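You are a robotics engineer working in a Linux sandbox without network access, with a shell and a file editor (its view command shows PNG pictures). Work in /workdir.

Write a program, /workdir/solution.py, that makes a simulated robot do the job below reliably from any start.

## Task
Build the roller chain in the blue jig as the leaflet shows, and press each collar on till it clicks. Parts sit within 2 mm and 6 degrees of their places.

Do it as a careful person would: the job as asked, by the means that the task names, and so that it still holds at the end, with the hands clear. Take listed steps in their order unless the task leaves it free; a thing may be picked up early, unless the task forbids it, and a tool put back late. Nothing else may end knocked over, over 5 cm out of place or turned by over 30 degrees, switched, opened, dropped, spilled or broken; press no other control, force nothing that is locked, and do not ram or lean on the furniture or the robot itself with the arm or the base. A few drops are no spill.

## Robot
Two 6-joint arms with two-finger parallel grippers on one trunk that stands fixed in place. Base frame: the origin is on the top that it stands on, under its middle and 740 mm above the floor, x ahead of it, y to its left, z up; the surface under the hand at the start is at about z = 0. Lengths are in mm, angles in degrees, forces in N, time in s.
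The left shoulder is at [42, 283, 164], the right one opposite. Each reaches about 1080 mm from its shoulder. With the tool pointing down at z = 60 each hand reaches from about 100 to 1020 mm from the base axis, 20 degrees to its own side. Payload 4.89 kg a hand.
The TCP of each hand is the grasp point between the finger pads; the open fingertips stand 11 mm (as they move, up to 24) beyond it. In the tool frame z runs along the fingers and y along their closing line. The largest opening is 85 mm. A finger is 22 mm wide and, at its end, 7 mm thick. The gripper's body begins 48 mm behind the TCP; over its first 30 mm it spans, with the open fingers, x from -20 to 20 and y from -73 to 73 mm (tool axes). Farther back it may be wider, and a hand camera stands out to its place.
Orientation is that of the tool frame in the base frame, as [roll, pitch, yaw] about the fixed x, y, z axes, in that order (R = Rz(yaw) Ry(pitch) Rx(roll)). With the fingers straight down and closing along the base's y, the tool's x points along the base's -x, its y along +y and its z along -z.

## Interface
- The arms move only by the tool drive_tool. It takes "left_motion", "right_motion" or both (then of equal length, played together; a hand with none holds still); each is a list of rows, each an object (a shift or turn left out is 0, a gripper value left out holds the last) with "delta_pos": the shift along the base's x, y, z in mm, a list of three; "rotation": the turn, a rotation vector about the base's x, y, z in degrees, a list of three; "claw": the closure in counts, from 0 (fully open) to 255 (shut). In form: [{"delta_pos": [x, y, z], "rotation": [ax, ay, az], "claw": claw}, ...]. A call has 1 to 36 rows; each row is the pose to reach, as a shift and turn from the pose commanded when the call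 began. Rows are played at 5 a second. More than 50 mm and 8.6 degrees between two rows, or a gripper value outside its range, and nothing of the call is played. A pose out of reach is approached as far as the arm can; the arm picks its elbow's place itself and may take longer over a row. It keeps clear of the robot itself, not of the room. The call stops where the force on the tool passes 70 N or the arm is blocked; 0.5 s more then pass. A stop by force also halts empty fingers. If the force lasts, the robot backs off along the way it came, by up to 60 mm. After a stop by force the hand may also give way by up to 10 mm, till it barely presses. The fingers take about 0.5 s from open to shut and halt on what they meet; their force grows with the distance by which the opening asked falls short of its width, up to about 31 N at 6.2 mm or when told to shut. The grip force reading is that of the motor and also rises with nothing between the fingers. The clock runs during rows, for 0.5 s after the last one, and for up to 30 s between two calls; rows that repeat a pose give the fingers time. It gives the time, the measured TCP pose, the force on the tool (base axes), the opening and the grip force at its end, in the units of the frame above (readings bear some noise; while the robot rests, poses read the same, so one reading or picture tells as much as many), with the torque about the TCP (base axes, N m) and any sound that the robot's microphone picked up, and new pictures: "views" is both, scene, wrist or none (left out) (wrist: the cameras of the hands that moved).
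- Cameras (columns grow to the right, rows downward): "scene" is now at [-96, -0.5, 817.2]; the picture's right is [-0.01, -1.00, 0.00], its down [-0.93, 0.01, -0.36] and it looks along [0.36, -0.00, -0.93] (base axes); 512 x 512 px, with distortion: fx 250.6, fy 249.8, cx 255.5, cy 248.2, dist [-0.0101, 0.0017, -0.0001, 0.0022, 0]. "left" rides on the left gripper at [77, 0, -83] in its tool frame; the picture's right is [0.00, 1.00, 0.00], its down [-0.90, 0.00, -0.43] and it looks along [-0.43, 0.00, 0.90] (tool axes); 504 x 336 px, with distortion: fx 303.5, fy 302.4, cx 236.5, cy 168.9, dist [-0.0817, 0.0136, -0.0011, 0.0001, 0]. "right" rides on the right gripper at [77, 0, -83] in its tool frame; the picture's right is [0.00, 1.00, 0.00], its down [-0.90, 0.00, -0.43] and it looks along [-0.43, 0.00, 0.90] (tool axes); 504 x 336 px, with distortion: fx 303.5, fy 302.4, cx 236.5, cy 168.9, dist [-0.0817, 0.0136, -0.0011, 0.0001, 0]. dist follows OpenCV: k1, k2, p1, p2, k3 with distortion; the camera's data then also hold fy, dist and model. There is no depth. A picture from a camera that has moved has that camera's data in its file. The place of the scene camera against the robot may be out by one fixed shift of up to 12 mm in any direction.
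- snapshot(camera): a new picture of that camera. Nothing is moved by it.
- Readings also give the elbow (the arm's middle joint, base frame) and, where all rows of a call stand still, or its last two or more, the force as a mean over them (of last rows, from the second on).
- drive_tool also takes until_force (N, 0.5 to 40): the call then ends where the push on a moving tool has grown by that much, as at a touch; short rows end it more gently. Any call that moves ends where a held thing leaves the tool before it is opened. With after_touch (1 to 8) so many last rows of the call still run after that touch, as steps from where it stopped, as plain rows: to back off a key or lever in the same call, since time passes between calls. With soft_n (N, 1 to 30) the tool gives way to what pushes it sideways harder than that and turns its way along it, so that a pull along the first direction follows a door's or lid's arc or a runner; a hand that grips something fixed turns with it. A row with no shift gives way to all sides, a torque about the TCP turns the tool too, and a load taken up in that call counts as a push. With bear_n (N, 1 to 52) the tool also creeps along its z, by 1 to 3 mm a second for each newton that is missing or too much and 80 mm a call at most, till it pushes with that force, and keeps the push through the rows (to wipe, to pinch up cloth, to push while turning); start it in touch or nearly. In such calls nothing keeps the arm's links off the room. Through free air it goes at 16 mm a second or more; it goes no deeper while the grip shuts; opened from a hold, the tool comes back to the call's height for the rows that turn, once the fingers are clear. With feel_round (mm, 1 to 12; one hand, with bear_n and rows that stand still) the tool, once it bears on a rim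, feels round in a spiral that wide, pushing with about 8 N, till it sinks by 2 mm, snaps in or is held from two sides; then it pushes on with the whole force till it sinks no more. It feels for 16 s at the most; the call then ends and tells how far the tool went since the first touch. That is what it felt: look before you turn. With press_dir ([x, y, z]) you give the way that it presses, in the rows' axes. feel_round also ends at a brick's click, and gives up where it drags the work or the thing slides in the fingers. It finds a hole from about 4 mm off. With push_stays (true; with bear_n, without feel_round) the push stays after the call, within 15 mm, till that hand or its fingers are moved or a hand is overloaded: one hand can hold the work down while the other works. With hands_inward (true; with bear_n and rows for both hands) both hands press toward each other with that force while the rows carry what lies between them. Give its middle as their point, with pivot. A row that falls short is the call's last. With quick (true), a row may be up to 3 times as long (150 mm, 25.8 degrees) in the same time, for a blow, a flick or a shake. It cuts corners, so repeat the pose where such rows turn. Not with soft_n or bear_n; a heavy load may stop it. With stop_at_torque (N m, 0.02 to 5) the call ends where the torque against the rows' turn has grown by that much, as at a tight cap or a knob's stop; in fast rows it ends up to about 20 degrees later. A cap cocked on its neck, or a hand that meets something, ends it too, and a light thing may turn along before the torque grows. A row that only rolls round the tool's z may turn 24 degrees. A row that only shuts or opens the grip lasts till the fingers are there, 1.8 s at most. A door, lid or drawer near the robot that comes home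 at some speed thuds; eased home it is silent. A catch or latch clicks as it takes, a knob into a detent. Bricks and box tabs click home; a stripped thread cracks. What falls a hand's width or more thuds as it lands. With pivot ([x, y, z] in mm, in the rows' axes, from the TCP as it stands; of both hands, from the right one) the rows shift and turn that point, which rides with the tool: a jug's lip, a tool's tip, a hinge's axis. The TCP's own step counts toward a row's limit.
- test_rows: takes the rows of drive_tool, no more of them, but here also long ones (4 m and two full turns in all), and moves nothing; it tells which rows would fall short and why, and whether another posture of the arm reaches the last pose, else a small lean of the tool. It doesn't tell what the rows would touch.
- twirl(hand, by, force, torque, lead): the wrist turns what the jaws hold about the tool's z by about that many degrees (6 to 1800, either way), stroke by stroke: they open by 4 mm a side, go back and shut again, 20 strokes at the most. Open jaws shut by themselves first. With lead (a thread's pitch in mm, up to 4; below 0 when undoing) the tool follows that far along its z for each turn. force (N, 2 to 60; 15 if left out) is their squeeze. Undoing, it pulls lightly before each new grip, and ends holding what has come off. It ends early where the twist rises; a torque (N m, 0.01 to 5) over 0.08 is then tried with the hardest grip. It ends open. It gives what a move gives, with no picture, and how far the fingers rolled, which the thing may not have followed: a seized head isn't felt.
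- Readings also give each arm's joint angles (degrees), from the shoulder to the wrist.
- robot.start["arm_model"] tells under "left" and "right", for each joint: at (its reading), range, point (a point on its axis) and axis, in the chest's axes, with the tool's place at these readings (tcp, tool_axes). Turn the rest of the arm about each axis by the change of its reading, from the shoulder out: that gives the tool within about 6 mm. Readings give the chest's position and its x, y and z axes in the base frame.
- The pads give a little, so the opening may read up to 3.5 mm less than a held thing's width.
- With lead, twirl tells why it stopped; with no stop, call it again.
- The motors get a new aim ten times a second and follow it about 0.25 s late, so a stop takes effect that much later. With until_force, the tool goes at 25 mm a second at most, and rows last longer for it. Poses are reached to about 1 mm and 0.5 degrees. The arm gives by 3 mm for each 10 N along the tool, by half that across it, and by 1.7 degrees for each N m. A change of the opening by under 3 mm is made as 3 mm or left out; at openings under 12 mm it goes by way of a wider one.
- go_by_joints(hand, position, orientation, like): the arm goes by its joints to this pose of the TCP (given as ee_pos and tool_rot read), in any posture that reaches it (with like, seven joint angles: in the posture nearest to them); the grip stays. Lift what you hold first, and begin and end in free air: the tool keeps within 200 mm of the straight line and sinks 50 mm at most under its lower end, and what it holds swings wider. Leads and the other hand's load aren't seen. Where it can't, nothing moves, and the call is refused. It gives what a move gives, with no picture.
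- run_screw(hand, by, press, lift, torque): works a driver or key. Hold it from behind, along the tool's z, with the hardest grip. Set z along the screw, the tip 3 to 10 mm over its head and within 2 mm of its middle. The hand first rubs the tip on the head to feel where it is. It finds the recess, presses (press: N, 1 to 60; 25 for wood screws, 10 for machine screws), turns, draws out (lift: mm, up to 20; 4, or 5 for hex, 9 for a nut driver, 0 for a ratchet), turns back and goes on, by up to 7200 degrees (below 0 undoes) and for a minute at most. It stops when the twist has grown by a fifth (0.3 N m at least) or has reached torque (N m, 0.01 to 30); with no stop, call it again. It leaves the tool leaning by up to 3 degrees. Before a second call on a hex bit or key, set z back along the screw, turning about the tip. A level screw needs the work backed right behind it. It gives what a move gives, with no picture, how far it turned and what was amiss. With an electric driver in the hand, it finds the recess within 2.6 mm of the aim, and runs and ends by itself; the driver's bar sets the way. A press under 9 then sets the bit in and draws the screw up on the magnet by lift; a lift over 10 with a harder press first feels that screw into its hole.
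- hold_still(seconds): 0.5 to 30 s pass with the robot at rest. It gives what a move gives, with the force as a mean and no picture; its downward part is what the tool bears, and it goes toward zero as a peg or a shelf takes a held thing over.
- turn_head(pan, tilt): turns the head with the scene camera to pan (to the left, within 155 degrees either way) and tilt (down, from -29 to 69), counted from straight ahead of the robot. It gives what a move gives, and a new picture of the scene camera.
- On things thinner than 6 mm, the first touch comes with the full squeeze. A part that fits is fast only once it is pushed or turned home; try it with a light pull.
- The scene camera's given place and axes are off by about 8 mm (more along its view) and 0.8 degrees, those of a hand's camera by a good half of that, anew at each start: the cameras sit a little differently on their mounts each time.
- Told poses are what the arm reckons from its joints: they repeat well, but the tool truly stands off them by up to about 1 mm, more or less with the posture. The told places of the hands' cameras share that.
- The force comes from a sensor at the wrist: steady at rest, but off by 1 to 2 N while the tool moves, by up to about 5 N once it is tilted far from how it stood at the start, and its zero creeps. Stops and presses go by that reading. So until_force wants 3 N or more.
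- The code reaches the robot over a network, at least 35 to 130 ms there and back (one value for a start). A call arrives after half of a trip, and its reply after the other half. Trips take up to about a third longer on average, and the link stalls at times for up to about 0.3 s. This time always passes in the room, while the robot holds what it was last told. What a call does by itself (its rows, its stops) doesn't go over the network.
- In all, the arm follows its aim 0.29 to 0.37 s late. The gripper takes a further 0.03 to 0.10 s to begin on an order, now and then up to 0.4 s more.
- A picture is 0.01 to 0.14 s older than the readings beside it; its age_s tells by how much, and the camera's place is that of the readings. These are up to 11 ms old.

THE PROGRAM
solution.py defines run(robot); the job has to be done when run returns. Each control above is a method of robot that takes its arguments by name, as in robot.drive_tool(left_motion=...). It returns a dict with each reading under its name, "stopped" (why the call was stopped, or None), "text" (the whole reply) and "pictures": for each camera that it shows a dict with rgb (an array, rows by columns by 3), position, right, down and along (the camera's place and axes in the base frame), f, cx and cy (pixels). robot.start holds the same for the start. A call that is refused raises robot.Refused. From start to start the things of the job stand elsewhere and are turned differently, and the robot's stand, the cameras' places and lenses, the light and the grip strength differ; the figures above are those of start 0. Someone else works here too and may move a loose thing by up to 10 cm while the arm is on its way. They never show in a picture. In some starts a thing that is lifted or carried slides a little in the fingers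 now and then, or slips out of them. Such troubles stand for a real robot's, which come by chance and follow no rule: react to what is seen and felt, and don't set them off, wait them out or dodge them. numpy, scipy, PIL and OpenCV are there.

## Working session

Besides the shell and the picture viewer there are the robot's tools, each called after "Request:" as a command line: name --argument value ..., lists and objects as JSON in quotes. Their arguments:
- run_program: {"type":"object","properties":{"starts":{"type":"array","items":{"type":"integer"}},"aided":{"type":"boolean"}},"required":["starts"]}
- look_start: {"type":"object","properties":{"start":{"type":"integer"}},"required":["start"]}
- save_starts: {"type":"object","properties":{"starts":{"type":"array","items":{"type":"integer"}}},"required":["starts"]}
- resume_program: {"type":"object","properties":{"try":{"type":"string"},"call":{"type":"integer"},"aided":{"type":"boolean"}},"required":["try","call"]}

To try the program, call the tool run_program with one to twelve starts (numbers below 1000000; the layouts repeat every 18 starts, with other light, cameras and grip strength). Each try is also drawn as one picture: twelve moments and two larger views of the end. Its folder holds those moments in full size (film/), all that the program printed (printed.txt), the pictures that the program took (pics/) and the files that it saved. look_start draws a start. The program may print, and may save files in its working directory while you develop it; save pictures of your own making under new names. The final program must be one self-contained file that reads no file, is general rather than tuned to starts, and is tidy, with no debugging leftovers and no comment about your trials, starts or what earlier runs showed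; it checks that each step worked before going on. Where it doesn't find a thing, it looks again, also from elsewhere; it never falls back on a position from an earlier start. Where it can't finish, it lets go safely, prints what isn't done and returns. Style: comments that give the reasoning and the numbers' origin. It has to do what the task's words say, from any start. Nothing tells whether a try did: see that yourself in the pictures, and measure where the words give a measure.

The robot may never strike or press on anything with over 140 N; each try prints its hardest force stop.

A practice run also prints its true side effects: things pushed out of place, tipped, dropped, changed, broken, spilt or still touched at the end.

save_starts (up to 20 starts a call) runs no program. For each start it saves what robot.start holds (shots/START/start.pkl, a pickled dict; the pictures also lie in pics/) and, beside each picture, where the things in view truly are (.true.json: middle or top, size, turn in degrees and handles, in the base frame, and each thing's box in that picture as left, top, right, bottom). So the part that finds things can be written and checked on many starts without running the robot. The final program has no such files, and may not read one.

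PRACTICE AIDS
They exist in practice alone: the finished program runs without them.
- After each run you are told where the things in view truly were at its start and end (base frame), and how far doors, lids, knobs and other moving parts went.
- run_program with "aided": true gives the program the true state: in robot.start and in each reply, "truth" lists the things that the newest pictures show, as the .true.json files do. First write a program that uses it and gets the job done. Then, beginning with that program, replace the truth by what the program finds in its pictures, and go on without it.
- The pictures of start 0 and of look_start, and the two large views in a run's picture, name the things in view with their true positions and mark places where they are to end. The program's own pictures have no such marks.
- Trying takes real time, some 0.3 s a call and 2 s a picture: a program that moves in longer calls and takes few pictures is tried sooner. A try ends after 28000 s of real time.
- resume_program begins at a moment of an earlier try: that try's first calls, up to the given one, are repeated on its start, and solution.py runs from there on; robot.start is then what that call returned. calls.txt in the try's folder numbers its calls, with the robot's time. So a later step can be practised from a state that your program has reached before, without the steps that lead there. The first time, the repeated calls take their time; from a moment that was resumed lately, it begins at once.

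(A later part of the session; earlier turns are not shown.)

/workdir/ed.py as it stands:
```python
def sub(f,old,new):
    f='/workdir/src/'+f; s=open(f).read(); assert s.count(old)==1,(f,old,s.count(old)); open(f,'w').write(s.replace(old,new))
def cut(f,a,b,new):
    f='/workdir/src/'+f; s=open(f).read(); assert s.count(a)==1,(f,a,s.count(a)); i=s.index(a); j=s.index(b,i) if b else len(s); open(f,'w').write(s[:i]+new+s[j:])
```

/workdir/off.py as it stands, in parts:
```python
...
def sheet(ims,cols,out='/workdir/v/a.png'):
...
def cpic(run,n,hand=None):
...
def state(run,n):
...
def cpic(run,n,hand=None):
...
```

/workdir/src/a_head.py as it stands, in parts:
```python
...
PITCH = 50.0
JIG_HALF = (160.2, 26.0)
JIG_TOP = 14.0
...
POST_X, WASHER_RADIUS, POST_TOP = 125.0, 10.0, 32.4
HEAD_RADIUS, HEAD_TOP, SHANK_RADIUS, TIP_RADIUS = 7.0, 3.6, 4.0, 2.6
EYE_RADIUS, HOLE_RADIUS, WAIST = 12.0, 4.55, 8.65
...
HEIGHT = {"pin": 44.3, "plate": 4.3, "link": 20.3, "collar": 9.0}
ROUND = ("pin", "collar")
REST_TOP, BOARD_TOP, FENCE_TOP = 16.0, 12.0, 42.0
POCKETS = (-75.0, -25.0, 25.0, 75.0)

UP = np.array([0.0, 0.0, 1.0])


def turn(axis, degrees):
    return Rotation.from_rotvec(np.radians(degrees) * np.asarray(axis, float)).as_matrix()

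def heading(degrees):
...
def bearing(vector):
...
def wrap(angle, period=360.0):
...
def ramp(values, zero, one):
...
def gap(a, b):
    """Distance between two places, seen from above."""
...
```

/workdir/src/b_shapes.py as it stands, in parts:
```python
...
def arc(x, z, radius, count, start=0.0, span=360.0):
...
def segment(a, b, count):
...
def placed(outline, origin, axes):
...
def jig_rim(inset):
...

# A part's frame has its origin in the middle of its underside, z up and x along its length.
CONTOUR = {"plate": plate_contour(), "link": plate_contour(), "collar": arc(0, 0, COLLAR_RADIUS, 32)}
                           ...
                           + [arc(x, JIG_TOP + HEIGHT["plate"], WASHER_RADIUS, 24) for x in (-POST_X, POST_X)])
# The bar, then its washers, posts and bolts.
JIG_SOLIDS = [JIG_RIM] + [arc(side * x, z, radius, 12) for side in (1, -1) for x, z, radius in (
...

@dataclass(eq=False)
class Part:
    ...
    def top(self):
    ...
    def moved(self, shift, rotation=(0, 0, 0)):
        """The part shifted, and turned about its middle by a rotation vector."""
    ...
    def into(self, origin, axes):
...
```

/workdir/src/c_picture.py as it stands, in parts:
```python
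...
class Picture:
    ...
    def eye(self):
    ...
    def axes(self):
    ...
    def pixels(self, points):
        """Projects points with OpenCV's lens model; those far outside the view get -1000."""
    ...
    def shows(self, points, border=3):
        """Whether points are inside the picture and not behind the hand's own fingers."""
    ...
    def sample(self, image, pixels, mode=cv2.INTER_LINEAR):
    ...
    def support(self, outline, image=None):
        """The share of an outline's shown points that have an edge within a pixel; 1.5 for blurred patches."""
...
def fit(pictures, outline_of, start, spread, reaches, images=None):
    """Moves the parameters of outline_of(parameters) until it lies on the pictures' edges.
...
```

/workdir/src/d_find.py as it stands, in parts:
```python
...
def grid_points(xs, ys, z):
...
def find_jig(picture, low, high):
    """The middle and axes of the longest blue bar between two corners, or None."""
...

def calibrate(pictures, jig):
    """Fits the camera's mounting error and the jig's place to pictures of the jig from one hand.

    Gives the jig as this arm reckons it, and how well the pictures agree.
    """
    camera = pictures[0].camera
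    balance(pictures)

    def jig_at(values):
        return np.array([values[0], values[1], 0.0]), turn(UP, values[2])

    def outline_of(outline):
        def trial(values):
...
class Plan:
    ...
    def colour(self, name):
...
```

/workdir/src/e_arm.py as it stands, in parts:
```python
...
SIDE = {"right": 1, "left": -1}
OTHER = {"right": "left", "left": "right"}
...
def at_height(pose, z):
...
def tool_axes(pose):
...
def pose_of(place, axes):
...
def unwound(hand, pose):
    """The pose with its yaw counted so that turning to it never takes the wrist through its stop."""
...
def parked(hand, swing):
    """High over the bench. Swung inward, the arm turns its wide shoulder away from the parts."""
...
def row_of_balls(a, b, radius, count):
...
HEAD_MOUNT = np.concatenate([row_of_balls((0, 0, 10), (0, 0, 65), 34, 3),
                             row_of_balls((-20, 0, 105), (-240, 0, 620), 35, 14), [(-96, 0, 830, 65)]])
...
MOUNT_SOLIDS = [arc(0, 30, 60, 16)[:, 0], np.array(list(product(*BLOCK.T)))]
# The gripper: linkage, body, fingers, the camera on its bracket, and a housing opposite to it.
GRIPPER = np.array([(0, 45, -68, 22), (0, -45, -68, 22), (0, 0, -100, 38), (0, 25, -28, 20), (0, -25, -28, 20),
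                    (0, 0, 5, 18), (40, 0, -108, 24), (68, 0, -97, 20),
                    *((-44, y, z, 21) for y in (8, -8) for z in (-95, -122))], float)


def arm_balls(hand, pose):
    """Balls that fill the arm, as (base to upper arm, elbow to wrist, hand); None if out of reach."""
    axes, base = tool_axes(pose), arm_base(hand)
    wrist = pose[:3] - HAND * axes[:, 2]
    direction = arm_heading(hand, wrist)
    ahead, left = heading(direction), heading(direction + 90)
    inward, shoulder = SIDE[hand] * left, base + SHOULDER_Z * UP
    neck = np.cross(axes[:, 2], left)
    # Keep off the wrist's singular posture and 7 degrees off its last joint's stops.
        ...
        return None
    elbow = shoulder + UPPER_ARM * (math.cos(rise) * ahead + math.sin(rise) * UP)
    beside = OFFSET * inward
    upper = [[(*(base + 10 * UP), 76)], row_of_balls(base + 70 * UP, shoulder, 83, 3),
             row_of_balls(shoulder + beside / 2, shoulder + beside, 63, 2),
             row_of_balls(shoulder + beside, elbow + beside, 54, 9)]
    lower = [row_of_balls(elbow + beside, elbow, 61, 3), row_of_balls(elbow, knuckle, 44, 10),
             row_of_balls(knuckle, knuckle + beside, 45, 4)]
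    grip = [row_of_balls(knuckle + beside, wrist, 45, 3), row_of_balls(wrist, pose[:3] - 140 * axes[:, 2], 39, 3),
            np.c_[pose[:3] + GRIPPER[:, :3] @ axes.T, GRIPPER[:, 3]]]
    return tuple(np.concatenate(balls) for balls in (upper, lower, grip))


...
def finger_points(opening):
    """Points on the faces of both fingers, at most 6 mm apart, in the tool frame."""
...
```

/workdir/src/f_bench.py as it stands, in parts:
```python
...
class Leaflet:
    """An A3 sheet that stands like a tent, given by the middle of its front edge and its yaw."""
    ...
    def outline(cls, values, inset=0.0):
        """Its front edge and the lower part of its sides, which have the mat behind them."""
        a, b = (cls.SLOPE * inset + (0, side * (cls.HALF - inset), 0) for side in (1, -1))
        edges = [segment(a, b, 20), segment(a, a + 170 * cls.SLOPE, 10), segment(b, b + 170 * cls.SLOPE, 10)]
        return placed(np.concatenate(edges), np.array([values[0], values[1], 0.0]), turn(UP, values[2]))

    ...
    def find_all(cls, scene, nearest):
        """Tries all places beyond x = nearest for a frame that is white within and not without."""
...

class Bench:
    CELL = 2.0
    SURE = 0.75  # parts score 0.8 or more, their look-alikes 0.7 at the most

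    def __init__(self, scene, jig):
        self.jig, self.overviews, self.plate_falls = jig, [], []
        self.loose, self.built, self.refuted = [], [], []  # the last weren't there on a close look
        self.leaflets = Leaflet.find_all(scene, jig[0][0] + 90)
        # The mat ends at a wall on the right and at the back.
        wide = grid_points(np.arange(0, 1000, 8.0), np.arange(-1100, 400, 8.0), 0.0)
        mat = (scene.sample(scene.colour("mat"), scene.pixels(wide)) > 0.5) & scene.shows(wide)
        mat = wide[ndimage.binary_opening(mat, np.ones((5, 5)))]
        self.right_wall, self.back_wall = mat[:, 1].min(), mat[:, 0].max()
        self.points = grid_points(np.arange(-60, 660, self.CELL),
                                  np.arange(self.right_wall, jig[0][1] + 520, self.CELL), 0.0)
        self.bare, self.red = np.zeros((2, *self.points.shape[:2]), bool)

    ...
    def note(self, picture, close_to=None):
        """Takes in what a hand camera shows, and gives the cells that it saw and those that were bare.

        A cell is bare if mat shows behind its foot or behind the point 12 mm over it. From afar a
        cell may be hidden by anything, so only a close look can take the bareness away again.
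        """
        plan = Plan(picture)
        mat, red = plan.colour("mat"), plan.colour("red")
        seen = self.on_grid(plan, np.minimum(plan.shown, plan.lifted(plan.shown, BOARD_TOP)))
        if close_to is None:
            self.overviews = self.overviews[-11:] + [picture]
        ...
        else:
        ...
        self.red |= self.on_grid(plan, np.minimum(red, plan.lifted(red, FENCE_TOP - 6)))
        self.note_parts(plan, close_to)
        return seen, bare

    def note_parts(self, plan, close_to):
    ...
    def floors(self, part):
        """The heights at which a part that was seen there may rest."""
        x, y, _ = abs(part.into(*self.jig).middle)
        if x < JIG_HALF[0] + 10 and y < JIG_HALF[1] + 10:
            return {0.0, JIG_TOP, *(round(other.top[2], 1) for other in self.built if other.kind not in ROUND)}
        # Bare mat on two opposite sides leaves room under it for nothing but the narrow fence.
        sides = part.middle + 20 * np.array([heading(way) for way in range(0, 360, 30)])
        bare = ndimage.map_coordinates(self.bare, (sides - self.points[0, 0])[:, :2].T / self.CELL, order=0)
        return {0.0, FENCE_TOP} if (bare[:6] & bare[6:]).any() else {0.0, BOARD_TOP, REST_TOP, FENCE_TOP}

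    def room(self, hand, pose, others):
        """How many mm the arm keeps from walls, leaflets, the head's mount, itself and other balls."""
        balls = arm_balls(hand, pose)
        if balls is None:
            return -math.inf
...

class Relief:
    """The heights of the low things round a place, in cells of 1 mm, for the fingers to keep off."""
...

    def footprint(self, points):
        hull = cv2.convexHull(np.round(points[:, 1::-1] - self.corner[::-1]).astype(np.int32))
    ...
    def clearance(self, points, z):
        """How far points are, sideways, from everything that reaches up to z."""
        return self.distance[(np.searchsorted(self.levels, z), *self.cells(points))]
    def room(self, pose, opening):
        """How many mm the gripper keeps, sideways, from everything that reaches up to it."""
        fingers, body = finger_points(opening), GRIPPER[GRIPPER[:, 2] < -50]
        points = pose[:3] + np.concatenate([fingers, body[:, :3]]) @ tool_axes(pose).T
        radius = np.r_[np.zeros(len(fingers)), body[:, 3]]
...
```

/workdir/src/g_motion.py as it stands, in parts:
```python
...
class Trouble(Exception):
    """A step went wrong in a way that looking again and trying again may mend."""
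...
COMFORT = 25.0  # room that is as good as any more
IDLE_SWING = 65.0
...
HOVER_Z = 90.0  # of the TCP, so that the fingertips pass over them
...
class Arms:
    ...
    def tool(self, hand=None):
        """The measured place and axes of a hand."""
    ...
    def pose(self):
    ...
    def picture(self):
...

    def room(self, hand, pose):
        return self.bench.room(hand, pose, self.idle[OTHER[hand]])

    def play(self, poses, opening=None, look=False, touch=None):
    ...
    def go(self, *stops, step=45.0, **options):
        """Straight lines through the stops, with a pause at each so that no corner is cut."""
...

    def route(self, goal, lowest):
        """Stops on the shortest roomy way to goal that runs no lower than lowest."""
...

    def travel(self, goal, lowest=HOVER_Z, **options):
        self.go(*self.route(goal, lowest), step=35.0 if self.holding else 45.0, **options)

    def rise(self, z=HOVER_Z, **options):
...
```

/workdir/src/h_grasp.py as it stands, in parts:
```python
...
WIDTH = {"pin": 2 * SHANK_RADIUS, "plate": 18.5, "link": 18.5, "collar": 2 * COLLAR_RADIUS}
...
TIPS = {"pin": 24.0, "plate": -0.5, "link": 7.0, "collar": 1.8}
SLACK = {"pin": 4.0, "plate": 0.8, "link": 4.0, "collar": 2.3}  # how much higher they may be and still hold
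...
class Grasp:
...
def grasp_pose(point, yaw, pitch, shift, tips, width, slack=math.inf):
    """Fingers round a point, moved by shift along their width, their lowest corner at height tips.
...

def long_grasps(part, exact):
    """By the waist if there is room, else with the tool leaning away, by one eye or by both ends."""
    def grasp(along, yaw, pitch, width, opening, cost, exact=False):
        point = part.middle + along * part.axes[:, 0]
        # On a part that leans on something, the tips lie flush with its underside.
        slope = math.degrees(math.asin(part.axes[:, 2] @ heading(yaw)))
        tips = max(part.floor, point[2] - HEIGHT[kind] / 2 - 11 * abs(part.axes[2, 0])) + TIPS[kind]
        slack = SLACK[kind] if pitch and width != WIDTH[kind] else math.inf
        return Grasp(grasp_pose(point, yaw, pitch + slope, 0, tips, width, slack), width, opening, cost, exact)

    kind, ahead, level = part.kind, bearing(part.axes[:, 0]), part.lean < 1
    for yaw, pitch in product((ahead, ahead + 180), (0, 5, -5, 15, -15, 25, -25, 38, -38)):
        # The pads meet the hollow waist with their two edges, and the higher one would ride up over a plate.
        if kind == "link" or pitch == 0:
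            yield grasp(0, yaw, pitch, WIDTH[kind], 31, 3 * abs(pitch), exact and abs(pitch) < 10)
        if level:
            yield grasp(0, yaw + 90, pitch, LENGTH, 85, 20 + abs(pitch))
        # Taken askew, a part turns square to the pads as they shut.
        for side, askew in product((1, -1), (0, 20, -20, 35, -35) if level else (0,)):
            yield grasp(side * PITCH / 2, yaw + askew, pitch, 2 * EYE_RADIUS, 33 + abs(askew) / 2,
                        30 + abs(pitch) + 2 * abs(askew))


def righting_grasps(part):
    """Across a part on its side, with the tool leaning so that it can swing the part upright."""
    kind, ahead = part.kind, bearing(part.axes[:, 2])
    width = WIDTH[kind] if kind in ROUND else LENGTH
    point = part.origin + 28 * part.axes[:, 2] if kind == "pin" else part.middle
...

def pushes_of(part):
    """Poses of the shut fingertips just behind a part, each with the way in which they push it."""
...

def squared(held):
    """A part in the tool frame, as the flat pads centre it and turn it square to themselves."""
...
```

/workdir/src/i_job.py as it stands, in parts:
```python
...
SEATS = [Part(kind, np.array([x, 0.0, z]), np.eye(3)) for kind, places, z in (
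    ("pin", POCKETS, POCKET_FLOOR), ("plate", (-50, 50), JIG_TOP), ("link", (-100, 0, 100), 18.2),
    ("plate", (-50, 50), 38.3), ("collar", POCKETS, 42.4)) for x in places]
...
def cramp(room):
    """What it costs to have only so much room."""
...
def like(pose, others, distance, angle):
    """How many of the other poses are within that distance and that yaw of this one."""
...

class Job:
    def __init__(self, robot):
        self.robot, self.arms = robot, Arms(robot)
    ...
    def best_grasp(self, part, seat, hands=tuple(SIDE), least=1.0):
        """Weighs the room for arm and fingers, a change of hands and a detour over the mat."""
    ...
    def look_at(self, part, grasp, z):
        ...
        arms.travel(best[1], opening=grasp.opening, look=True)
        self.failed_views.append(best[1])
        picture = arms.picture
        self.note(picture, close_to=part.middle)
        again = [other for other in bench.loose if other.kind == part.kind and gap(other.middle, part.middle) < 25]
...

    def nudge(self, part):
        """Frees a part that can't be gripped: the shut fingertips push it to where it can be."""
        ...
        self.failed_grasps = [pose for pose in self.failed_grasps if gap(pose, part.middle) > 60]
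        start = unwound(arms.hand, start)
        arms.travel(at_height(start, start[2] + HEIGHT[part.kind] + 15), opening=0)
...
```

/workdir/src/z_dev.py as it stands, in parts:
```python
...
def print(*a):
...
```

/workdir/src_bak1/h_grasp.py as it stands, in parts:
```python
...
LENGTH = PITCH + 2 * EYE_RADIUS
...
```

```bash
cd /workdir && cat > t43.py <<'E'
from off import *
def flat(p,t,z,sc=4,hx=60,hy=105):
    c=np.array(t['centre'],float); c[2]=z; R=turn(UP,t['yaw'])
    g=grid_points(np.arange(-hx,hx,1/sc),np.arange(-hy,hy,1/sc),0.)
    im=p.sample(p.data['rgb'],p.pixels(g@R.T+c),cv2.INTER_CUBIC)
    im=np.ascontiguousarray(im)
    for x in range(-hx,hx,10): im[(x+hx)*sc,:12]=(255,255,0)
    for y in range(-100,hy,10): im[:12,(y+hy)*sc]=(255,255,0)
    return im
ims=[]
p,L=cpic('032_start130',179); t=[t for t in L['truth'] if t['name']=='plate rest'][0]; print(t,p.eye)
ims+=[flat(p,t,16,3)]
p,L=cpic('032_start130',178); t=[t for t in L['truth'] if t['name']=='plate rest'][0]; print(t,p.eye)
ims+=[flat(p,t,8,3)]
p,L=cpic('032_start103',297); t=[t for t in L['truth'] if t['name']=='white pin board'][0]; print(t,p.eye)
ims+=[flat(p,t,12,3)]
p,L=cpic('032_start103',344); t=[t for t in L['truth'] if t['name']=='white pin board'][0]; print(t,p.eye)
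ims+=[flat(p,t,12,3)]
sheet(ims,2)
E
python3 t43.py
```

```text
{'name': 'plate rest', 'centre': [224.0, -290.0, 8.0], 'size': [84.0, 176.0, 16.0], 'yaw': -92.0, 'tilt': 0, 'foot_top_z': [0.0, 16.0]} [ 115.28 -214.68  266.7 ]
{'name': 'plate rest', 'centre': [224.0, -290.0, 8.0], 'size': [84.0, 176.0, 16.0], 'yaw': -92.0, 'tilt': 0, 'foot_top_z': [0.0, 16.0]} [ 186.57 -137.62  297.09]
{'name': 'white pin board', 'centre': [256.0, 190.0, 9.0], 'size': [84.0, 150.0, 17.0], 'yaw': -87.0, 'tilt': 0, 'foot_top_z': [0.0, 17.0]} [305.93  89.48 266.11]
{'name': 'white pin board', 'centre': [256.0, 190.0, 9.0], 'size': [84.0, 150.0, 17.0], 'yaw': -87.0, 'tilt': 0, 'foot_top_z': [0.0, 17.0]} [239.32 101.92 165.43]
```

View /workdir/v/a.png

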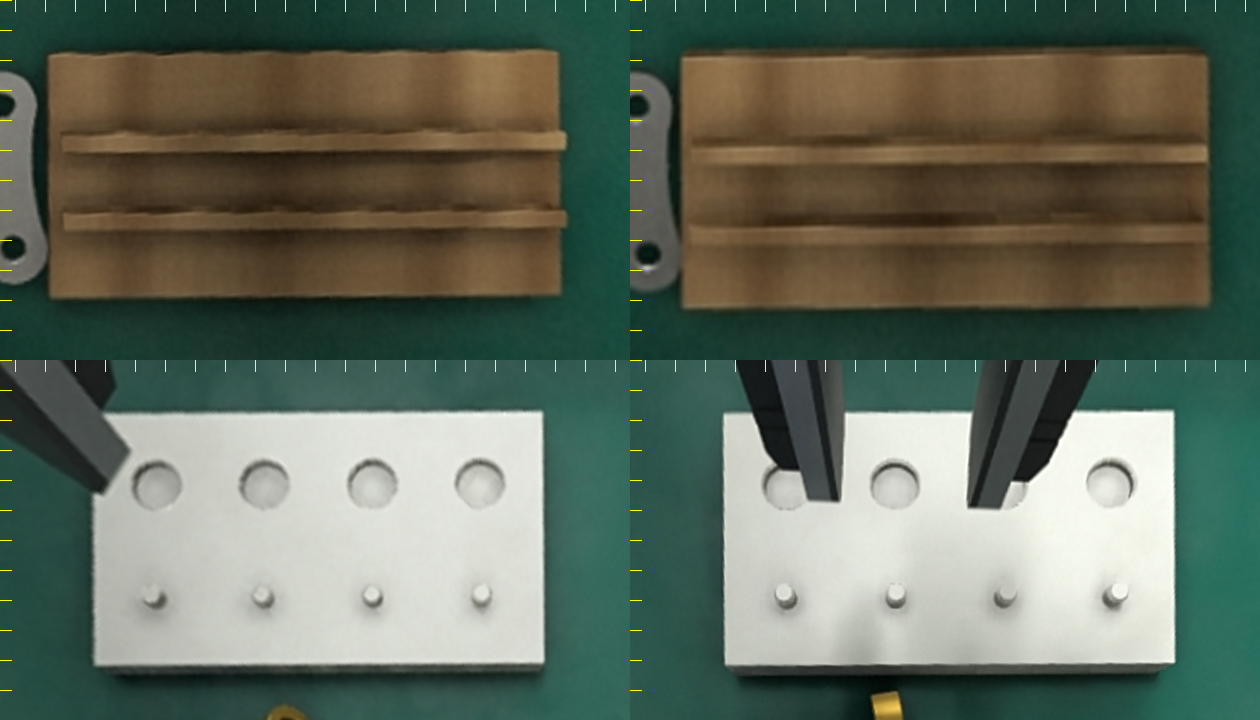

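```bash
cd /workdir && cat > t44.py <<'E'
from off import *
def rect(hx,hy,z,x0=0):
    c=[(x0-hx,-hy),(x0+hx,-hy),(x0+hx,hy),(x0-hx,hy)]
    return np.concatenate([segment((*c[k-1],z),(*c[k],z),30 if k%2==0 else max(2,int(hx/3))) for k in range(4)])
for run,ns in (('032_start130',(178,179,180,196)),('032_start128',(175,177,185,192))):
    ps=[cpic(run,n)[0] for n in ns]; L=cpic(run,ns[1])[1]; t=[t for t in L['truth'] if t['name']=='plate rest'][0]
    def o(v): return placed(np.concatenate([rect(42,88,v[3]),rect(v[5],v[6],16,v[4]),rect(v[5],v[6],16,-v[4])]),np.r_[v[:2],0],turn(UP,v[2]))
    for z0 in (4,8): print(run,t['centre'],t['yaw'],fit(ps,o,(*t['centre'][:2],t['yaw'],z0,13,3,84),(2,2,1,3,1,1,2),(4,3,2,2)))
j=state('032_start130',181); j.arms.idle={h: np.concatenate([*arm_balls(h, parked(h, IDLE_SWING)), HEAD_MOUNT]) for h in SIDE}
P,R=j.arms.tool(); pose=pose_of(P,R); print(pose,j.arms.room('left',pose))
part=[p for p in j.bench.loose if p.kind=='plate'][0]; g=j.best_grasp(part,SEATS[10],['left']); print(g)
for n in (193,):
    j2=state('032_start130',n); pose=pose_of(*j2.arms.tool()); print(pose,j.arms.room('left',pose))
E
python3 t44.py; grep -n "^181\|^193" runs/032_start130/calls.txt | cut -c1-300
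```

```text
032_start130 [224.0, -290.0, 8.0] -92.0 [ 223.91 -290.06  -91.72    7.89   13.03    2.88   83.9 ]
032_start130 [224.0, -290.0, 8.0] -92.0 [ 223.91 -290.06  -91.72    7.89   13.03    2.88   83.9 ]
032_start128 [230.0, -304.0, 8.0] -99.0 [ 230.66 -303.82  -99.39    8.17   13.      2.95   84.33]
032_start128 [230.0, -304.0, 8.0] -99.0 [ 230.65 -303.82  -99.39    8.18   13.01    2.95   84.33]
[ 120.   -288.2    90.4  -176.47  -24.9 ] 7.8438625896744725
Grasp(pose=array([ 119.73, -288.57,   17.34,  182.4 ,  -25.  ]), width=74.0, opening=85, cost=np.float64(214.2260271627962), exact=False, rights=True, hand='left')
[ 121.6  -286.6    89.6     2.27   24.9 ] 9.025766776206126
181:181 492.2 s drive_tool
193:193 537.3 s drive_tool
```

```bash
cd /workdir && rm -rf src_bak6 && cp -r src src_bak6 && grep -n "jig_rim\|JIG_SOLIDS\|JIG_RIM\|find_jig\|REST_TOP\|BOARD_TOP\|failed_grasps\|nudges\|\.room(" src/[a-y]_*.py | cut -c1-170
```

```text
src/a_head.py:38:REST_TOP, BOARD_TOP, FENCE_TOP = 16.0, 12.0, 42.0
src/b_shapes.py:36:def jig_rim(inset):
src/b_shapes.py:60:JIG_RIM = jig_rim(0)
src/b_shapes.py:64:JIG_SOLIDS = [JIG_RIM] + [arc(side * x, z, radius, 12) for side in (1, -1) for x, z, radius in (
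src/d_find.py:24:def find_jig(picture, low, high):
src/d_find.py:60:    inside, outside = (shifts[:, None] + placed(jig_rim(inset), *jig)[:, 0] for inset in (6, -8))
src/d_find.py:68:    values = fit(pictures, outline_of(JIG_RIM), values, spread, (30, 20, 12, 8), patches)
src/d_find.py:69:    values = fit(pictures, outline_of(JIG_RIM), values, spread, (8, 5))
src/d_find.py:70:    whole = np.concatenate([JIG_RIM, JIG_MARKS])
src/d_find.py:72:    face = placed(jig_rim(8), *jig_at(values))[:, 0]
src/d_find.py:78:                  for outline in (placed(JIG_RIM, *jig_at(values)), placed(JIG_MARKS, *jig_at(values))))
src/d_find.py:86:        return placed(JIG_RIM, *jig)
src/f_bench.py:79:        seen = self.on_grid(plan, np.minimum(plan.shown, plan.lifted(plan.shown, BOARD_TOP)))
src/f_bench.py:86:        bare = self.on_grid(plan, np.maximum(mat, plan.lifted(mat, BOARD_TOP)))
src/f_bench.py:136:        return {0.0, FENCE_TOP} if (bare[:6] & bare[6:]).any() else {0.0, BOARD_TOP, REST_TOP, FENCE_TOP}
src/f_bench.py:177:        self.height[self.footprint(origin + (JIG_RIM[:, 0] * (1.025, 1.15, 1)) @ axes.T)] = 0
src/f_bench.py:178:        solids = [origin + solid[:, 0] @ axes.T for solid in JIG_SOLIDS] + MOUNT_SOLIDS
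src/g_motion.py:67:        return self.bench.room(hand, pose, self.idle[OTHER[hand]])
src/g_motion.py:119:        wish = min(COMFORT, self.room(hand, up), self.room(hand, over)) - 2
src/g_motion.py:123:            room = min(self.room(hand, pose) for pose in between(stops[a], stops[b], 25))
src/g_motion.py:131:            stops += [pose for pose in detours if self.room(hand, pose) > wish]
src/h_grasp.py:42:    exact = part.lean < 1 and (abs(part.floor) < 1 or (part.kind == "plate" and abs(part.floor - REST_TOP) < 1))
src/i_job.py:33:        self.used_views, self.failed_views, self.failed_grasps, self.nudges = [], [], [], []  # poses not to repeat
src/i_job.py:43:        scene, jig = self.find_jig()
src/i_job.py:64:    def find_jig(self):
src/i_job.py:70:            jig = find_jig(scene, (50, -600), (600, 400))
src/i_job.py:86:                view = next((pose for pose in nearby if arms.room(hand, pose) > 20), None)
src/i_job.py:127:            hand, pose = next(((hand, pose) for _, hand, pose in views if arms.room(hand, pose) > 20), (None, None))
src/i_job.py:141:        return min(((cramp(self.arms.room(hand, pose)) + abs(unwound(hand, pose)[3] - yaw) / 60, pose)
src/i_job.py:149:            room = relief.room(grasp.pose, grasp.opening)
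src/i_job.py:153:            grasp.cost += 30 * like(grasp.pose, self.failed_grasps, 15, 25)
src/i_job.py:161:            grasp.cost += cramp(min(arms.room(grasp.hand, at_height(grasp.pose, z)) for z in (grasp.pose[2], 70, 120)))
src/i_job.py:184:                cost += cramp(arms.room(grasp.hand, pose)) + 20 * like(pose, self.failed_views, 50, 50)
src/i_job.py:239:            fingers = sum(max(0.0, 4 - relief.room(pose, 0)) ** 2 for pose in np.linspace(start, end, 5))
src/i_job.py:240:            arm = min(arms.room(arms.hand, at_height(pose, z)) for pose in (start, end) for z in (start[2], HOVER_Z))
src/i_job.py:241:            return 3 * fingers + cramp(arm) / 4 + abs(start[4]) / 2 + 30 * like(start, self.nudges, 15, 360)
src/i_job.py:244:                for start, ahead in pushes_of(part) if relief.room(start, 0) >= 1 for shift in (25 * ahead, 48 * ahead)]
src/i_job.py:249:        self.nudges.append(start)
src/i_job.py:250:        self.failed_grasps = [pose for pose in self.failed_grasps if gap(pose, part.middle) > 60]
src/i_job.py:265:        if grasp is None or sum(gap(pose, part.middle) < 40 for pose in self.failed_grasps) >= 3:
src/i_job.py:270:        self.failed_grasps.append(pose)
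src/i_job.py:309:            if min(arms.room("left", make_pose(spot + z * UP, yaw)) for z in (30, 130) for yaw in (0, -90)) < COMFORT:
src/i_job.py:314:                     if min(arms.room(arms.hand, pose), arms.room(arms.hand, at_height(pose, 120))) > 18]
src/i_job.py:317:                if relief.room(pose, self.grasp.opening) > 6 and (not level.lying or can_be_stood_up(pose)):
src/i_job.py:338:        self.failed_grasps.pop()
src/i_job.py:400:        return min(poses, key=lambda pose: cramp(arms.room(arms.hand, pose)) + abs(pose[3] - arms.pose[3]) / 30)
```

```bash
cd /workdir && python3 - <<'E'
from ed import *
# ---- shapes
cut('b_shapes.py','def jig_rim(inset):','# A part\'s frame','''def frame_at(values):
    """The place and axes of what stands on the bench at x, y and yaw."""
    return np.array([values[0], values[1], 0.0]), turn(UP, values[2])


def corners(half, z):
    return np.array([(-1, -1, 1), (1, -1, 1), (1, 1, 1), (-1, 1, 1)]) * (*half, z)


def rectangle(half, z, inset=0.0):
    ends = corners(np.subtract(half, inset), z)
    return np.concatenate([segment(ends[k - 1], ends[k], 60 if k % 2 else 14) for k in range(4)])


''')
sub('b_shapes.py','JIG_RIM = jig_rim(0)','JIG_RIM = rectangle(JIG_HALF, JIG_TOP)')
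cut('b_shapes.py','# The bar, then','@dataclass(eq=False)','''# Points whose hulls make up the jig: the bar, then its washers, posts and bolts.
JIG_SOLIDS = [corners(JIG_HALF, JIG_TOP)] + [arc(side * x, z, radius, 12)[:, 0] for side in (1, -1) for x, z, radius in (
    (POST_X, JIG_TOP + HEIGHT["plate"], WASHER_RADIUS), (POST_X, POST_TOP, SHANK_RADIUS), (150, 18.0, 6.5))]
REST_SOLIDS = [corners(REST_HALF, REST_BASE)] + [corners(RAIL_HALF, REST_TOP) + (0, y, 0) for y in (-RAIL_Y, RAIL_Y)]
BOARD_SOLIDS = [corners(BOARD_HALF, BOARD_TOP)]


''')
sub('b_shapes.py','''JIG_SOLIDS = [corners(JIG_HALF, JIG_TOP)] + [arc(side * x, z, radius, 12)[:, 0] for side in (1, -1) for x, z, radius in (
    (POST_X, JIG_TOP + HEIGHT["plate"], WASHER_RADIUS), (POST_X, POST_TOP, SHANK_RADIUS), (150, 18.0, 6.5))]
''','''JIG_SOLIDS = [corners(JIG_HALF, JIG_TOP)] + [
    arc(side * x, z, radius, 12)[:, 0] for side in (1, -1) for x, z, radius in (
        (POST_X, JIG_TOP + HEIGHT["plate"], WASHER_RADIUS), (POST_X, POST_TOP, SHANK_RADIUS), (150, 18.0, 6.5))]
''')
sub('a_head.py','REST_TOP, BOARD_TOP, FENCE_TOP = 16.0, 12.0, 42.0\nPOCKETS = (-75.0, -25.0, 25.0, 75.0)\n','''POCKETS = (-75.0, -25.0, 25.0, 75.0)
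# The plates lie across the two rails of a wooden rest. A white board and a red fence stand about too.
REST_HALF, REST_BASE, REST_TOP = (88.0, 42.0), 8.0, 16.0
RAIL_HALF, RAIL_Y = (84.0, 3.0), 13.0
BOARD_HALF, BOARD_TOP = (75.0, 42.0), 12.0
FENCE_TOP = 42.0
''')
# ---- finding
cut('d_find.py','def find_jig(picture','def calibrate(','''def find_slab(picture, colour, half, top):
    """The x, y and yaw of the patch of that colour which best has that size at that height, or None."""
    points = grid_points(np.arange(50, 600, 2.0), np.arange(-680, 400, 2.0), top)
    patches = picture.sample(picture.colour(colour), picture.pixels(points)) > 0.5
    patches[patches] = picture.shows(points[patches])
    labels, count = ndimage.label(ndimage.binary_closing(patches, iterations=3))
    best, least = None, 0.35
    for label in 1 + np.argsort(np.bincount(labels.ravel(), minlength=2)[1:])[::-1][:min(count, 8)]:
        middle, sides, angle = cv2.minAreaRect(points[labels == label][:, :2].astype(np.float32))
        # A side face adds up to 10 mm to the width, hence the looser measure across.
        wrong = abs(max(sides) / (2 * half[0]) - 1) + 0.4 * abs(min(sides) / (2 * half[1]) - 1)
        if wrong < least:
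            best, least = (*middle, wrap(angle + (90 if sides[1] > sides[0] else 0) - 90, 180) + 90), wrong
    return best


''')
sub('d_find.py','''    def jig_at(values):
        return np.array([values[0], values[1], 0.0]), turn(UP, values[2])

''','')
f='/workdir/src/d_find.py'; s=open(f).read().replace('jig_at(','frame_at('); open(f,'w').write(s)
sub('d_find.py','placed(jig_rim(inset), *jig)[:, 0] for inset in (6, -8))','placed(rectangle(JIG_HALF, JIG_TOP, by), *jig)[:, 0] for by in (6, -8))')
sub('d_find.py','placed(jig_rim(8), *frame_at(values))','placed(rectangle(JIG_HALF, JIG_TOP, 8), *frame_at(values))')
sub('i_job.py','''            jig = find_jig(scene, (50, -600), (600, 400))
            if jig:
                return scene, jig
''','''            place = find_slab(scene, "blue", JIG_HALF, JIG_TOP)
            if place:
                return scene, frame_at(place)
''')
# ---- bench
sub('f_bench.py','''np.concatenate(edges), np.array([values[0], values[1], 0.0]), turn(UP, values[2]))''','''np.concatenate(edges), *frame_at(values))''')
sub('f_bench.py','''class Bench:
''','''class Slab:
    """The rest or the board. Parts may lie on them or against them, and they aren't fixed."""

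    def __init__(self, colour, solids):
        self.colour, self.solids, self.values = colour, solids, None
        self.half, self.top = solids[0][2, :2], solids[0][2, 2]

    def rim(self, values):
        return placed(rectangle(self.half, self.top), *frame_at(values))

    def follow(self, picture):
        """Fits its rim where it was last seen; failing that, where the picture shows a patch like it."""
        def fits(guess):
            values = fit([picture], self.rim, guess, (6, 6, 3), (12, 7), [picture.patches(self.colour)])
            values = fit([picture], self.rim, values, (2, 2, 1), (5, 3, 2))
            shown = self.rim(values)[picture.shows(self.rim(values)[:, 0])]
            if len(shown) > 40 and picture.support(shown) > 0.6:
                self.values = values
            return self.values is values

        if self.values is None or not fits(self.values):
            guess = find_slab(picture, self.colour, self.half, self.top)
            if guess:
                fits(guess)

    def floors(self, part):
        """The heights at which it may hold that part."""
        near = self.values is None or (abs(part.into(*frame_at(self.values)).middle[:2]) < self.half + 15).all()
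        return {solid[0, 2] for solid in self.solids if near}


class Bench:
''')
sub('f_bench.py','''        self.leaflets = Leaflet.find_all(scene, jig[0][0] + 90)
''','''        self.leaflets = Leaflet.find_all(scene, jig[0][0] + 90)
        self.slabs = [Slab("wood", REST_SOLIDS), Slab("grey", BOARD_SOLIDS)]
        for slab in self.slabs:
            slab.follow(scene)
''')
sub('f_bench.py','''        self.note_parts(plan, close_to)
''','''        for slab in self.slabs:
            slab.follow(picture)
        self.note_parts(plan, close_to)
''')
cut('f_bench.py','''        x, y, _ = abs(part.into(*self.jig).middle)
        if x < JIG''','    def room(self, hand, pose, others):','''        x, y, _ = abs(part.into(*self.jig).middle)
        floors = {0.0}.union(*(slab.floors(part) for slab in self.slabs))
        if x < JIG_HALF[0] + 10 and y < JIG_HALF[1] + 10:
            return {*floors, JIG_TOP, *(round(other.top[2], 1) for other in self.built if other.kind not in ROUND)}
        return {*floors, FENCE_TOP}

    def known_things(self):
        """The jig, and the slabs that have been found, each as its solids and its frame."""
        return [(JIG_SOLIDS, self.jig),
                *((slab.solids, frame_at(slab.values)) for slab in self.slabs if slab.values is not None)]

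''')
sub('f_bench.py','''    def room(self, hand, pose, others):
        """How many mm the arm keeps from walls, leaflets, the head's mount, itself and other balls."""
        balls = arm_balls(hand, pose)
''','''    def room(self, hand, pose, opening, others):
        """How many mm the arm keeps from walls, leaflets, the head's mount, itself and other balls."""
        balls = arm_balls(hand, pose, opening)
''')
cut('f_bench.py','class Relief:','    def footprint(','''def depth_in(mask):
    """How far each cell lies inside a mask."""
    return cv2.distanceTransform(mask.astype(np.uint8), cv2.DIST_L2, 5)


class Relief:
    """The heights of the low things round a place, in cells of 1 mm, for the fingers to keep off."""
    HALF = 180
    UNKNOWN_TOP = 30.0  # over the samples, and under the fingers' linkage

    def __init__(self, bench, centre, target=None, by_feel=True):
        self.corner = centre[:2] - self.HALF
        covered, red = (cv2.warpAffine(
            mask.astype(np.uint8), np.c_[np.eye(2), (self.corner - bench.points[0, 0, :2])[::-1]] / bench.CELL,
            (2 * self.HALF,) * 2, flags=cv2.INTER_NEAREST | cv2.WARP_INVERSE_MAP, borderMode=cv2.BORDER_REPLICATE) > 0
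            for mask in (~bench.bare, bench.red))
        known = self.heights(origin + solid @ axes.T for shape, (origin, axes) in bench.known_things() for solid in shape)
        covered &= depth_in(known == 0) > 4
        # Things narrower than 40 mm are parts, which are drawn below from what is known of them.
        wide = covered & (depth_in(depth_in(covered) <= 20) <= 28)
        fence = covered & (depth_in(~red) <= 2)
        # A leaning part's height is known to 2 mm only, so the fingers feel for what is under it.
        give = 2.0 * bool(target and by_feel and 1 < target.lean < 50)
        # What the target stands on is no higher than its lowest point.
        propped = target and (target.floor > 6 or give)
        standing = max(0.0, target.floor - 3 * (target.lean > 1)) if propped else self.UNKNOWN_TOP
        if target and not propped:
            wide &= depth_in(~self.footprint(target.body)) > 7
        parts = self.heights(MOUNT_SOLIDS + [part.body for part in bench.loose + bench.built if part is not target])
        self.height = np.max([wide * standing, fence * FENCE_TOP, known - give, parts], axis=0)
        self.levels = np.unique(self.height)[1:]
        self.distance = np.array([depth_in(self.height < level) - (depth_in(self.height >= level) - 1).clip(0)
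                                  for level in self.levels] + [np.full(self.height.shape, 999, np.float32)])

    def heights(self, solids):
        return np.max([self.footprint(points) * round(points[:, 2].max(), 1) for points in solids], axis=0)

''')
sub('f_bench.py','''        known = self.heights(origin + solid @ axes.T for shape, (origin, axes) in bench.known_things() for solid in shape)
''','''        known = self.heights(place + solid @ axes.T for solids, (place, axes) in bench.fixtures() for solid in solids)
''')
sub('f_bench.py','def known_things(self)','def fixtures(self)')
sub('f_bench.py','"""How far points are, sideways, from everything that reaches up to z."""','"""How far points are, sideways, from everything that reaches up to z; below 0 inside it."""')
sub('f_bench.py','''        fingers, body = finger_points(opening), GRIPPER[GRIPPER[:, 2] < -50]
''','''        fingers, body = finger_points(opening), GRIPPER[GRIPPER[:, 2] < -50]
''')
# ---- arm
sub('e_arm.py','''GRIPPER = np.array([(0, 45, -68, 22), (0, -45, -68, 22), (0, 0, -100, 38), (0, 25, -28, 20), (0, -25, -28, 20),
                    (0, 0, 5, 18), (40, 0, -108, 24), (68, 0, -97, 20),
                    *((-44, y, z, 21) for y in (8, -8) for z in (-95, -122))], float)
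''','''GRIPPER = np.array([(0, 45, -68, 22), (0, -45, -68, 22), (0, 0, -100, 38), (0, 25, -28, 20), (0, -25, -28, 20),
                    (0, 0, 5, 18), (0, 0, 5, 18), (40, 0, -108, 24), (68, 0, -97, 20),
                    *((-44, y, z, 21) for y in (8, -8) for z in (-95, -122))], float)
# Those are for openings up to 33 mm. Fully open, linkage and fingers have moved by so much (see finger_boxes).
SPREAD = np.zeros_like(GRIPPER)
SPREAD[:7, 1:3] = (7, 0), (-7, 0), (0, 0), (30, -10), (-30, -10), (39, -11), (-39, -11)
''')
sub('e_arm.py','def arm_balls(hand, pose):','def arm_balls(hand, pose, opening=0.0):')
sub('e_arm.py','''    grip = [row_of_balls(knuckle + beside, wrist, 45, 3), row_of_balls(wrist, pose[:3] - 140 * axes[:, 2], 39, 3),
            np.c_[pose[:3] + GRIPPER[:, :3] @ axes.T, GRIPPER[:, 3]]]
''','''    gripper = GRIPPER + SPREAD * ramp(opening, 33, 85)
    grip = [row_of_balls(knuckle + beside, wrist, 45, 3), row_of_balls(wrist, pose[:3] - 140 * axes[:, 2], 39, 3),
            np.c_[pose[:3] + gripper[:, :3] @ axes.T, gripper[:, 3]]]
''')
# ---- motion
sub('g_motion.py','''    def room(self, hand, pose):
        return self.bench.room(hand, pose, self.idle[OTHER[hand]])
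''','''    def room(self, hand, pose, opening=0.0):
        return self.bench.room(hand, pose, opening, self.idle[OTHER[hand]])
''')
sub('g_motion.py','def route(self, goal, lowest):','def route(self, goal, lowest, opening):')
sub('g_motion.py','wish = min(COMFORT, self.room(hand, up), self.room(hand, over)) - 2','wish = min(COMFORT, self.room(hand, up, opening), self.room(hand, over, opening)) - 2')
sub('g_motion.py','room = min(self.room(hand, pose) for pose in between','room = min(self.room(hand, pose, opening) for pose in between')
sub('g_motion.py','detours if self.room(hand, pose) > wish]','detours if self.room(hand, pose, opening) > wish]')
sub('g_motion.py','''    def travel(self, goal, lowest=HOVER_Z, **options):
        self.go(*self.route(goal, lowest), step=35.0 if self.holding else 45.0, **options)
''','''    def travel(self, goal, lowest=HOVER_Z, opening=None, look=False):
        stops = self.route(goal, lowest, self.width if opening is None else opening)
        self.go(*stops, step=35.0 if self.holding else 45.0, opening=opening, look=look)
''')
E
grep -n "travel(" src/[a-y]*.py | cut -c1-150
```

```text
src/g_motion.py:149:    def travel(self, goal, lowest=HOVER_Z, opening=None, look=False):
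src/g_motion.py:170:            self.travel(parked(self.hand, 0))
src/i_job.py:88:                    arms.travel(view, lowest=110, look=True)
src/i_job.py:134:                arms.travel(pose, opening=85, look=True)
src/i_job.py:191:        arms.travel(best[1], opening=grasp.opening, look=True)
src/i_job.py:252:        arms.travel(at_height(start, start[2] + HEIGHT[part.kind] + 15), opening=0)
src/i_job.py:269:        arms.travel(at_height(pose, pose[2] + HEIGHT[part.kind] + 15), opening=grasp.opening)
src/i_job.py:328:        arms.travel(at_height(pose, pose[2] + 14), self.carrying_height)
src/i_job.py:355:            arms.travel(at_height(pose, self.carrying_height), self.carrying_height, look=True)
src/i_job.py:407:                self.arms.travel(self.over(seat), opening=85, look=True)
src/i_job.py:421:            arms.travel(at_height(pose, pose[2] + 10), opening=2 * SHANK_RADIUS + 3)
src/i_job.py:498:                arms.travel(parked(arms.hand, 0))
```

```bash
cd /workdir && python3 - <<'E'
from ed import *
cut('h_grasp.py','def long_grasps(','def righting_grasps','''def long_grasps(part, exact):
    """By the waist if there is room, else with the tool leaning away, by one eye or by both ends."""
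    def grasp(along, yaw, pitch, width, opening, cost, exact=False):
        point = part.middle + along * part.axes[:, 0]
        # On a part that leans on something, pitch counts from where the tips lie flush with its underside.
        slope, drop = (part.axes[:, 2] @ heading(way) for way in (yaw, yaw + 90))
        # A round edge meets the pad at one point, so there the pad's lowest corner has to be.
        flush = pitch == 0 or width == WIDTH[kind]
        tips = max(part.floor, point[2] - HEIGHT[kind] / 2 - abs(drop) * width / 2 - 11 * abs(slope) * flush) + TIPS[kind]
        pose = grasp_pose(point, yaw, pitch + math.degrees(math.asin(slope)), 0, tips, width,
                          math.inf if flush else SLACK[kind])
        return Grasp(pose, width, opening, cost, exact)

    kind, ahead, level = part.kind, bearing(part.axes[:, 0]), part.lean < 1
    for yaw, pitch in product((ahead, ahead + 180), (0, 5, -5, 15, -15, 25, -25, 38, -38)):
        # The pads meet the hollow waist with their two edges, and the higher one would ride up over a plate.
        if kind == "link" or pitch == 0:
            yield grasp(0, yaw, pitch, WIDTH[kind], 31, 3 * abs(pitch), exact and abs(pitch) < 10)
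        if abs(part.axes[2, 0]) < 0.2:
            yield grasp(0, yaw + 90, pitch, LENGTH, 85, 20 + abs(pitch))
        # Taken askew, a part turns square to the pads as they shut.
        for side, askew in product((1, -1), (0, 20, -20, 35, -35) if level else (0,)):
            yield grasp(side * PITCH / 2, yaw + askew, pitch, 2 * EYE_RADIUS, 33 + abs(askew) / 2,
                        30 + abs(pitch) + 2 * abs(askew))


''')
sub('h_grasp.py','''        tips = max(part.floor, point[2] - HEIGHT[kind] / 2 - abs(drop) * width / 2 - 11 * abs(slope) * flush) + TIPS[kind]
''','''        under = point[2] - HEIGHT[kind] / 2 - abs(drop) * width / 2 - 11 * abs(slope) * flush
        tips = max(part.floor, under) + TIPS[kind]
''')
cut('h_grasp.py','def pushes_of(','def squared(','''def pushes_of(part, ahead):
    """Poses of the shut fingertips just behind a part, from which they can push it ahead."""
    body = part.body
    rear = (body @ ahead).min()
    # The tips go down to the part's rear end, or where that is raised, to the very rear of it.
    heights = {round(body[body @ ahead < rear + deep, 2].min() + 0.8) for deep in (8, 1)}
    for tips, turned, pitch in product(heights, range(0, 360, 45), (0, 20, -20, 35, -35)):
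        pose = grasp_pose(np.r_[part.middle[:2], tips], bearing(ahead) + turned, pitch, -11 * np.sign(pitch), tips, 0)
        fingers = pose[:3] + finger_points(0) @ tool_axes(pose).T
        front = (fingers @ ahead)[fingers[:, 2] < body[:, 2].max() + 2].max()
        # The sloping end of a leaning finger would ride up over the part.
        if pitch * tool_axes(pose)[:, 0] @ ahead < 0.1:
            yield pose + np.r_[(rear - front - 3) * ahead, 0, 0]


''')
sub('i_job.py','''        self.used_views, self.failed_views, self.failed_grasps, self.nudges = [], [], [], []  # poses not to repeat
''','''        self.used_views, self.failed_views = [], []  # poses not to repeat
        self.failed_grasps, self.nudges = [], []  # the same, each with where the part was
''')
sub('i_job.py','''class Job:
''','''def tried_on(part, attempts):
    """The poses of those attempts that left the part where it is."""
    return [pose for place, pose in attempts if gap(place, part.middle) < 12]


class Job:
''')
sub('i_job.py','30 * like(grasp.pose, self.failed_grasps, 15, 25)','30 * like(grasp.pose, tried_on(part, self.failed_grasps), 15, 25)')
sub('i_job.py','''            grasp.cost += cramp(min(arms.room(grasp.hand, at_height(grasp.pose, z)) for z in (grasp.pose[2], 70, 120)))
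''','''            grasp.cost += cramp(min(arms.room(grasp.hand, at_height(grasp.pose, z), grasp.opening)
                                    for z in (grasp.pose[2], 70, 120)))
''')
sub('i_job.py','''cost += cramp(arms.room(grasp.hand, pose)) + 20 * like(pose, self.failed_views, 50, 50)''','''cost += cramp(arms.room(grasp.hand, pose, grasp.opening)) + 20 * like(pose, self.failed_views, 50, 50)''')
sub('i_job.py','''        arms.travel(best[1], opening=grasp.opening, look=True)
        self.failed_views.append(best[1])
''','''        self.failed_views.append(best[1])
        arms.travel(best[1], opening=grasp.opening, look=True)
''')
cut('i_job.py','    def nudge(self, part):','        start = unwound(arms.hand, start)','''    def best_push(self, part):
        """The pose from which to push a part free, and by how much: along itself, along what is near it or aslant."""
        arms, relief = self.arms, Relief(self.bench, part.middle, part, by_feel=False)

        def jam(shift):
            """How deep the part would be pushed into things, which would then be shoved along."""
            return float(np.clip(-relief.clearance(part.body + shift, part.body[:, 2] + 2).min(), 0, 4))

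        @cache
        def outcome(shift):
            grasp = self.best_grasp(part.moved(shift), None, without=part)
            return (min(grasp.cost, 240) if grasp else 300) / 3

        ways = {*(bearing(part.axes[:, 2 if part.kind == "pin" else 0]) + np.arange(0, 360, 30))}
        for _, (place, axes) in self.bench.fixtures():
            ways.update(bearing(axes[:, 0]) + np.arange(0, 360, 90) if gap(place, part.middle) < 220 else ())
        pushes, earlier = [], tried_on(part, self.nudges)
        for ahead in map(heading, ways):
            steps = np.arange(0, 49, 6)[:, None] * ahead
            jams = np.cumsum([max(0.0, jam(step) - jam(0)) for step in steps])
            for start in pushes_of(part, ahead):
                if relief.room(start, 0) >= 1:
                    rubs = np.cumsum([max(0.0, 3 - relief.room(start + np.r_[step, 0, 0], 0)) ** 2 for step in steps])
                    costs = 6 * jams + 3 * rubs + abs(start[4]) / 2 + 30 * like(start, earlier, 20, 360)
                    pushes += [(costs[k] + 0.6 * k, start, steps[k]) for k in (3, 5, 8)]
        best = (math.inf, None, None)
        for cost, start, shift in sorted(pushes, key=lambda push: push[0]):
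            if cost < best[0]:
                cost += cramp(min(arms.room(arms.hand, at_height(start + np.r_[step, 0, 0], z))
                                  for step in (0 * shift, shift) for z in (start[2], HOVER_Z))) / 4
            if cost < best[0] and cost + outcome(tuple(shift)) < best[0]:
                best = (cost + outcome(tuple(shift)), start, shift)
        if best[1] is None:
            raise Trouble(f"there is no room to take the {part.kind}")
        return best[1:]

    def nudge(self, part):
        """Frees a part that can't be gripped: the shut fingertips push it to where it can be."""
        arms, bench = self.arms, self.bench
        start, shift = self.best_push(part)
        self.nudges.append((part.middle, start))
        bench.loose = [other.moved(shift / 2) if other is part else other for other in bench.loose]
''')
sub('i_job.py','''            grasp = self.best_grasp(part.moved(shift), None, without=part)
''','''            moved = part.moved(shift)
            with_moved = copy(self)
            grasp = self.best_grasp(moved, None)
''')
E
grep -n "def best_grasp" -A6 src/i_job.py
```

```text
150:    def best_grasp(self, part, seat, hands=tuple(SIDE), least=1.0):
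151-        """Weighs the room for arm and fingers, a change of hands and a detour over the mat."""
152-        arms, relief = self.arms, Relief(self.bench, part.middle, part)
153-        options = []
154-        for grasp in grasps_of(part):
155-            room = relief.room(grasp.pose, grasp.opening)
156-            if room < least:
```

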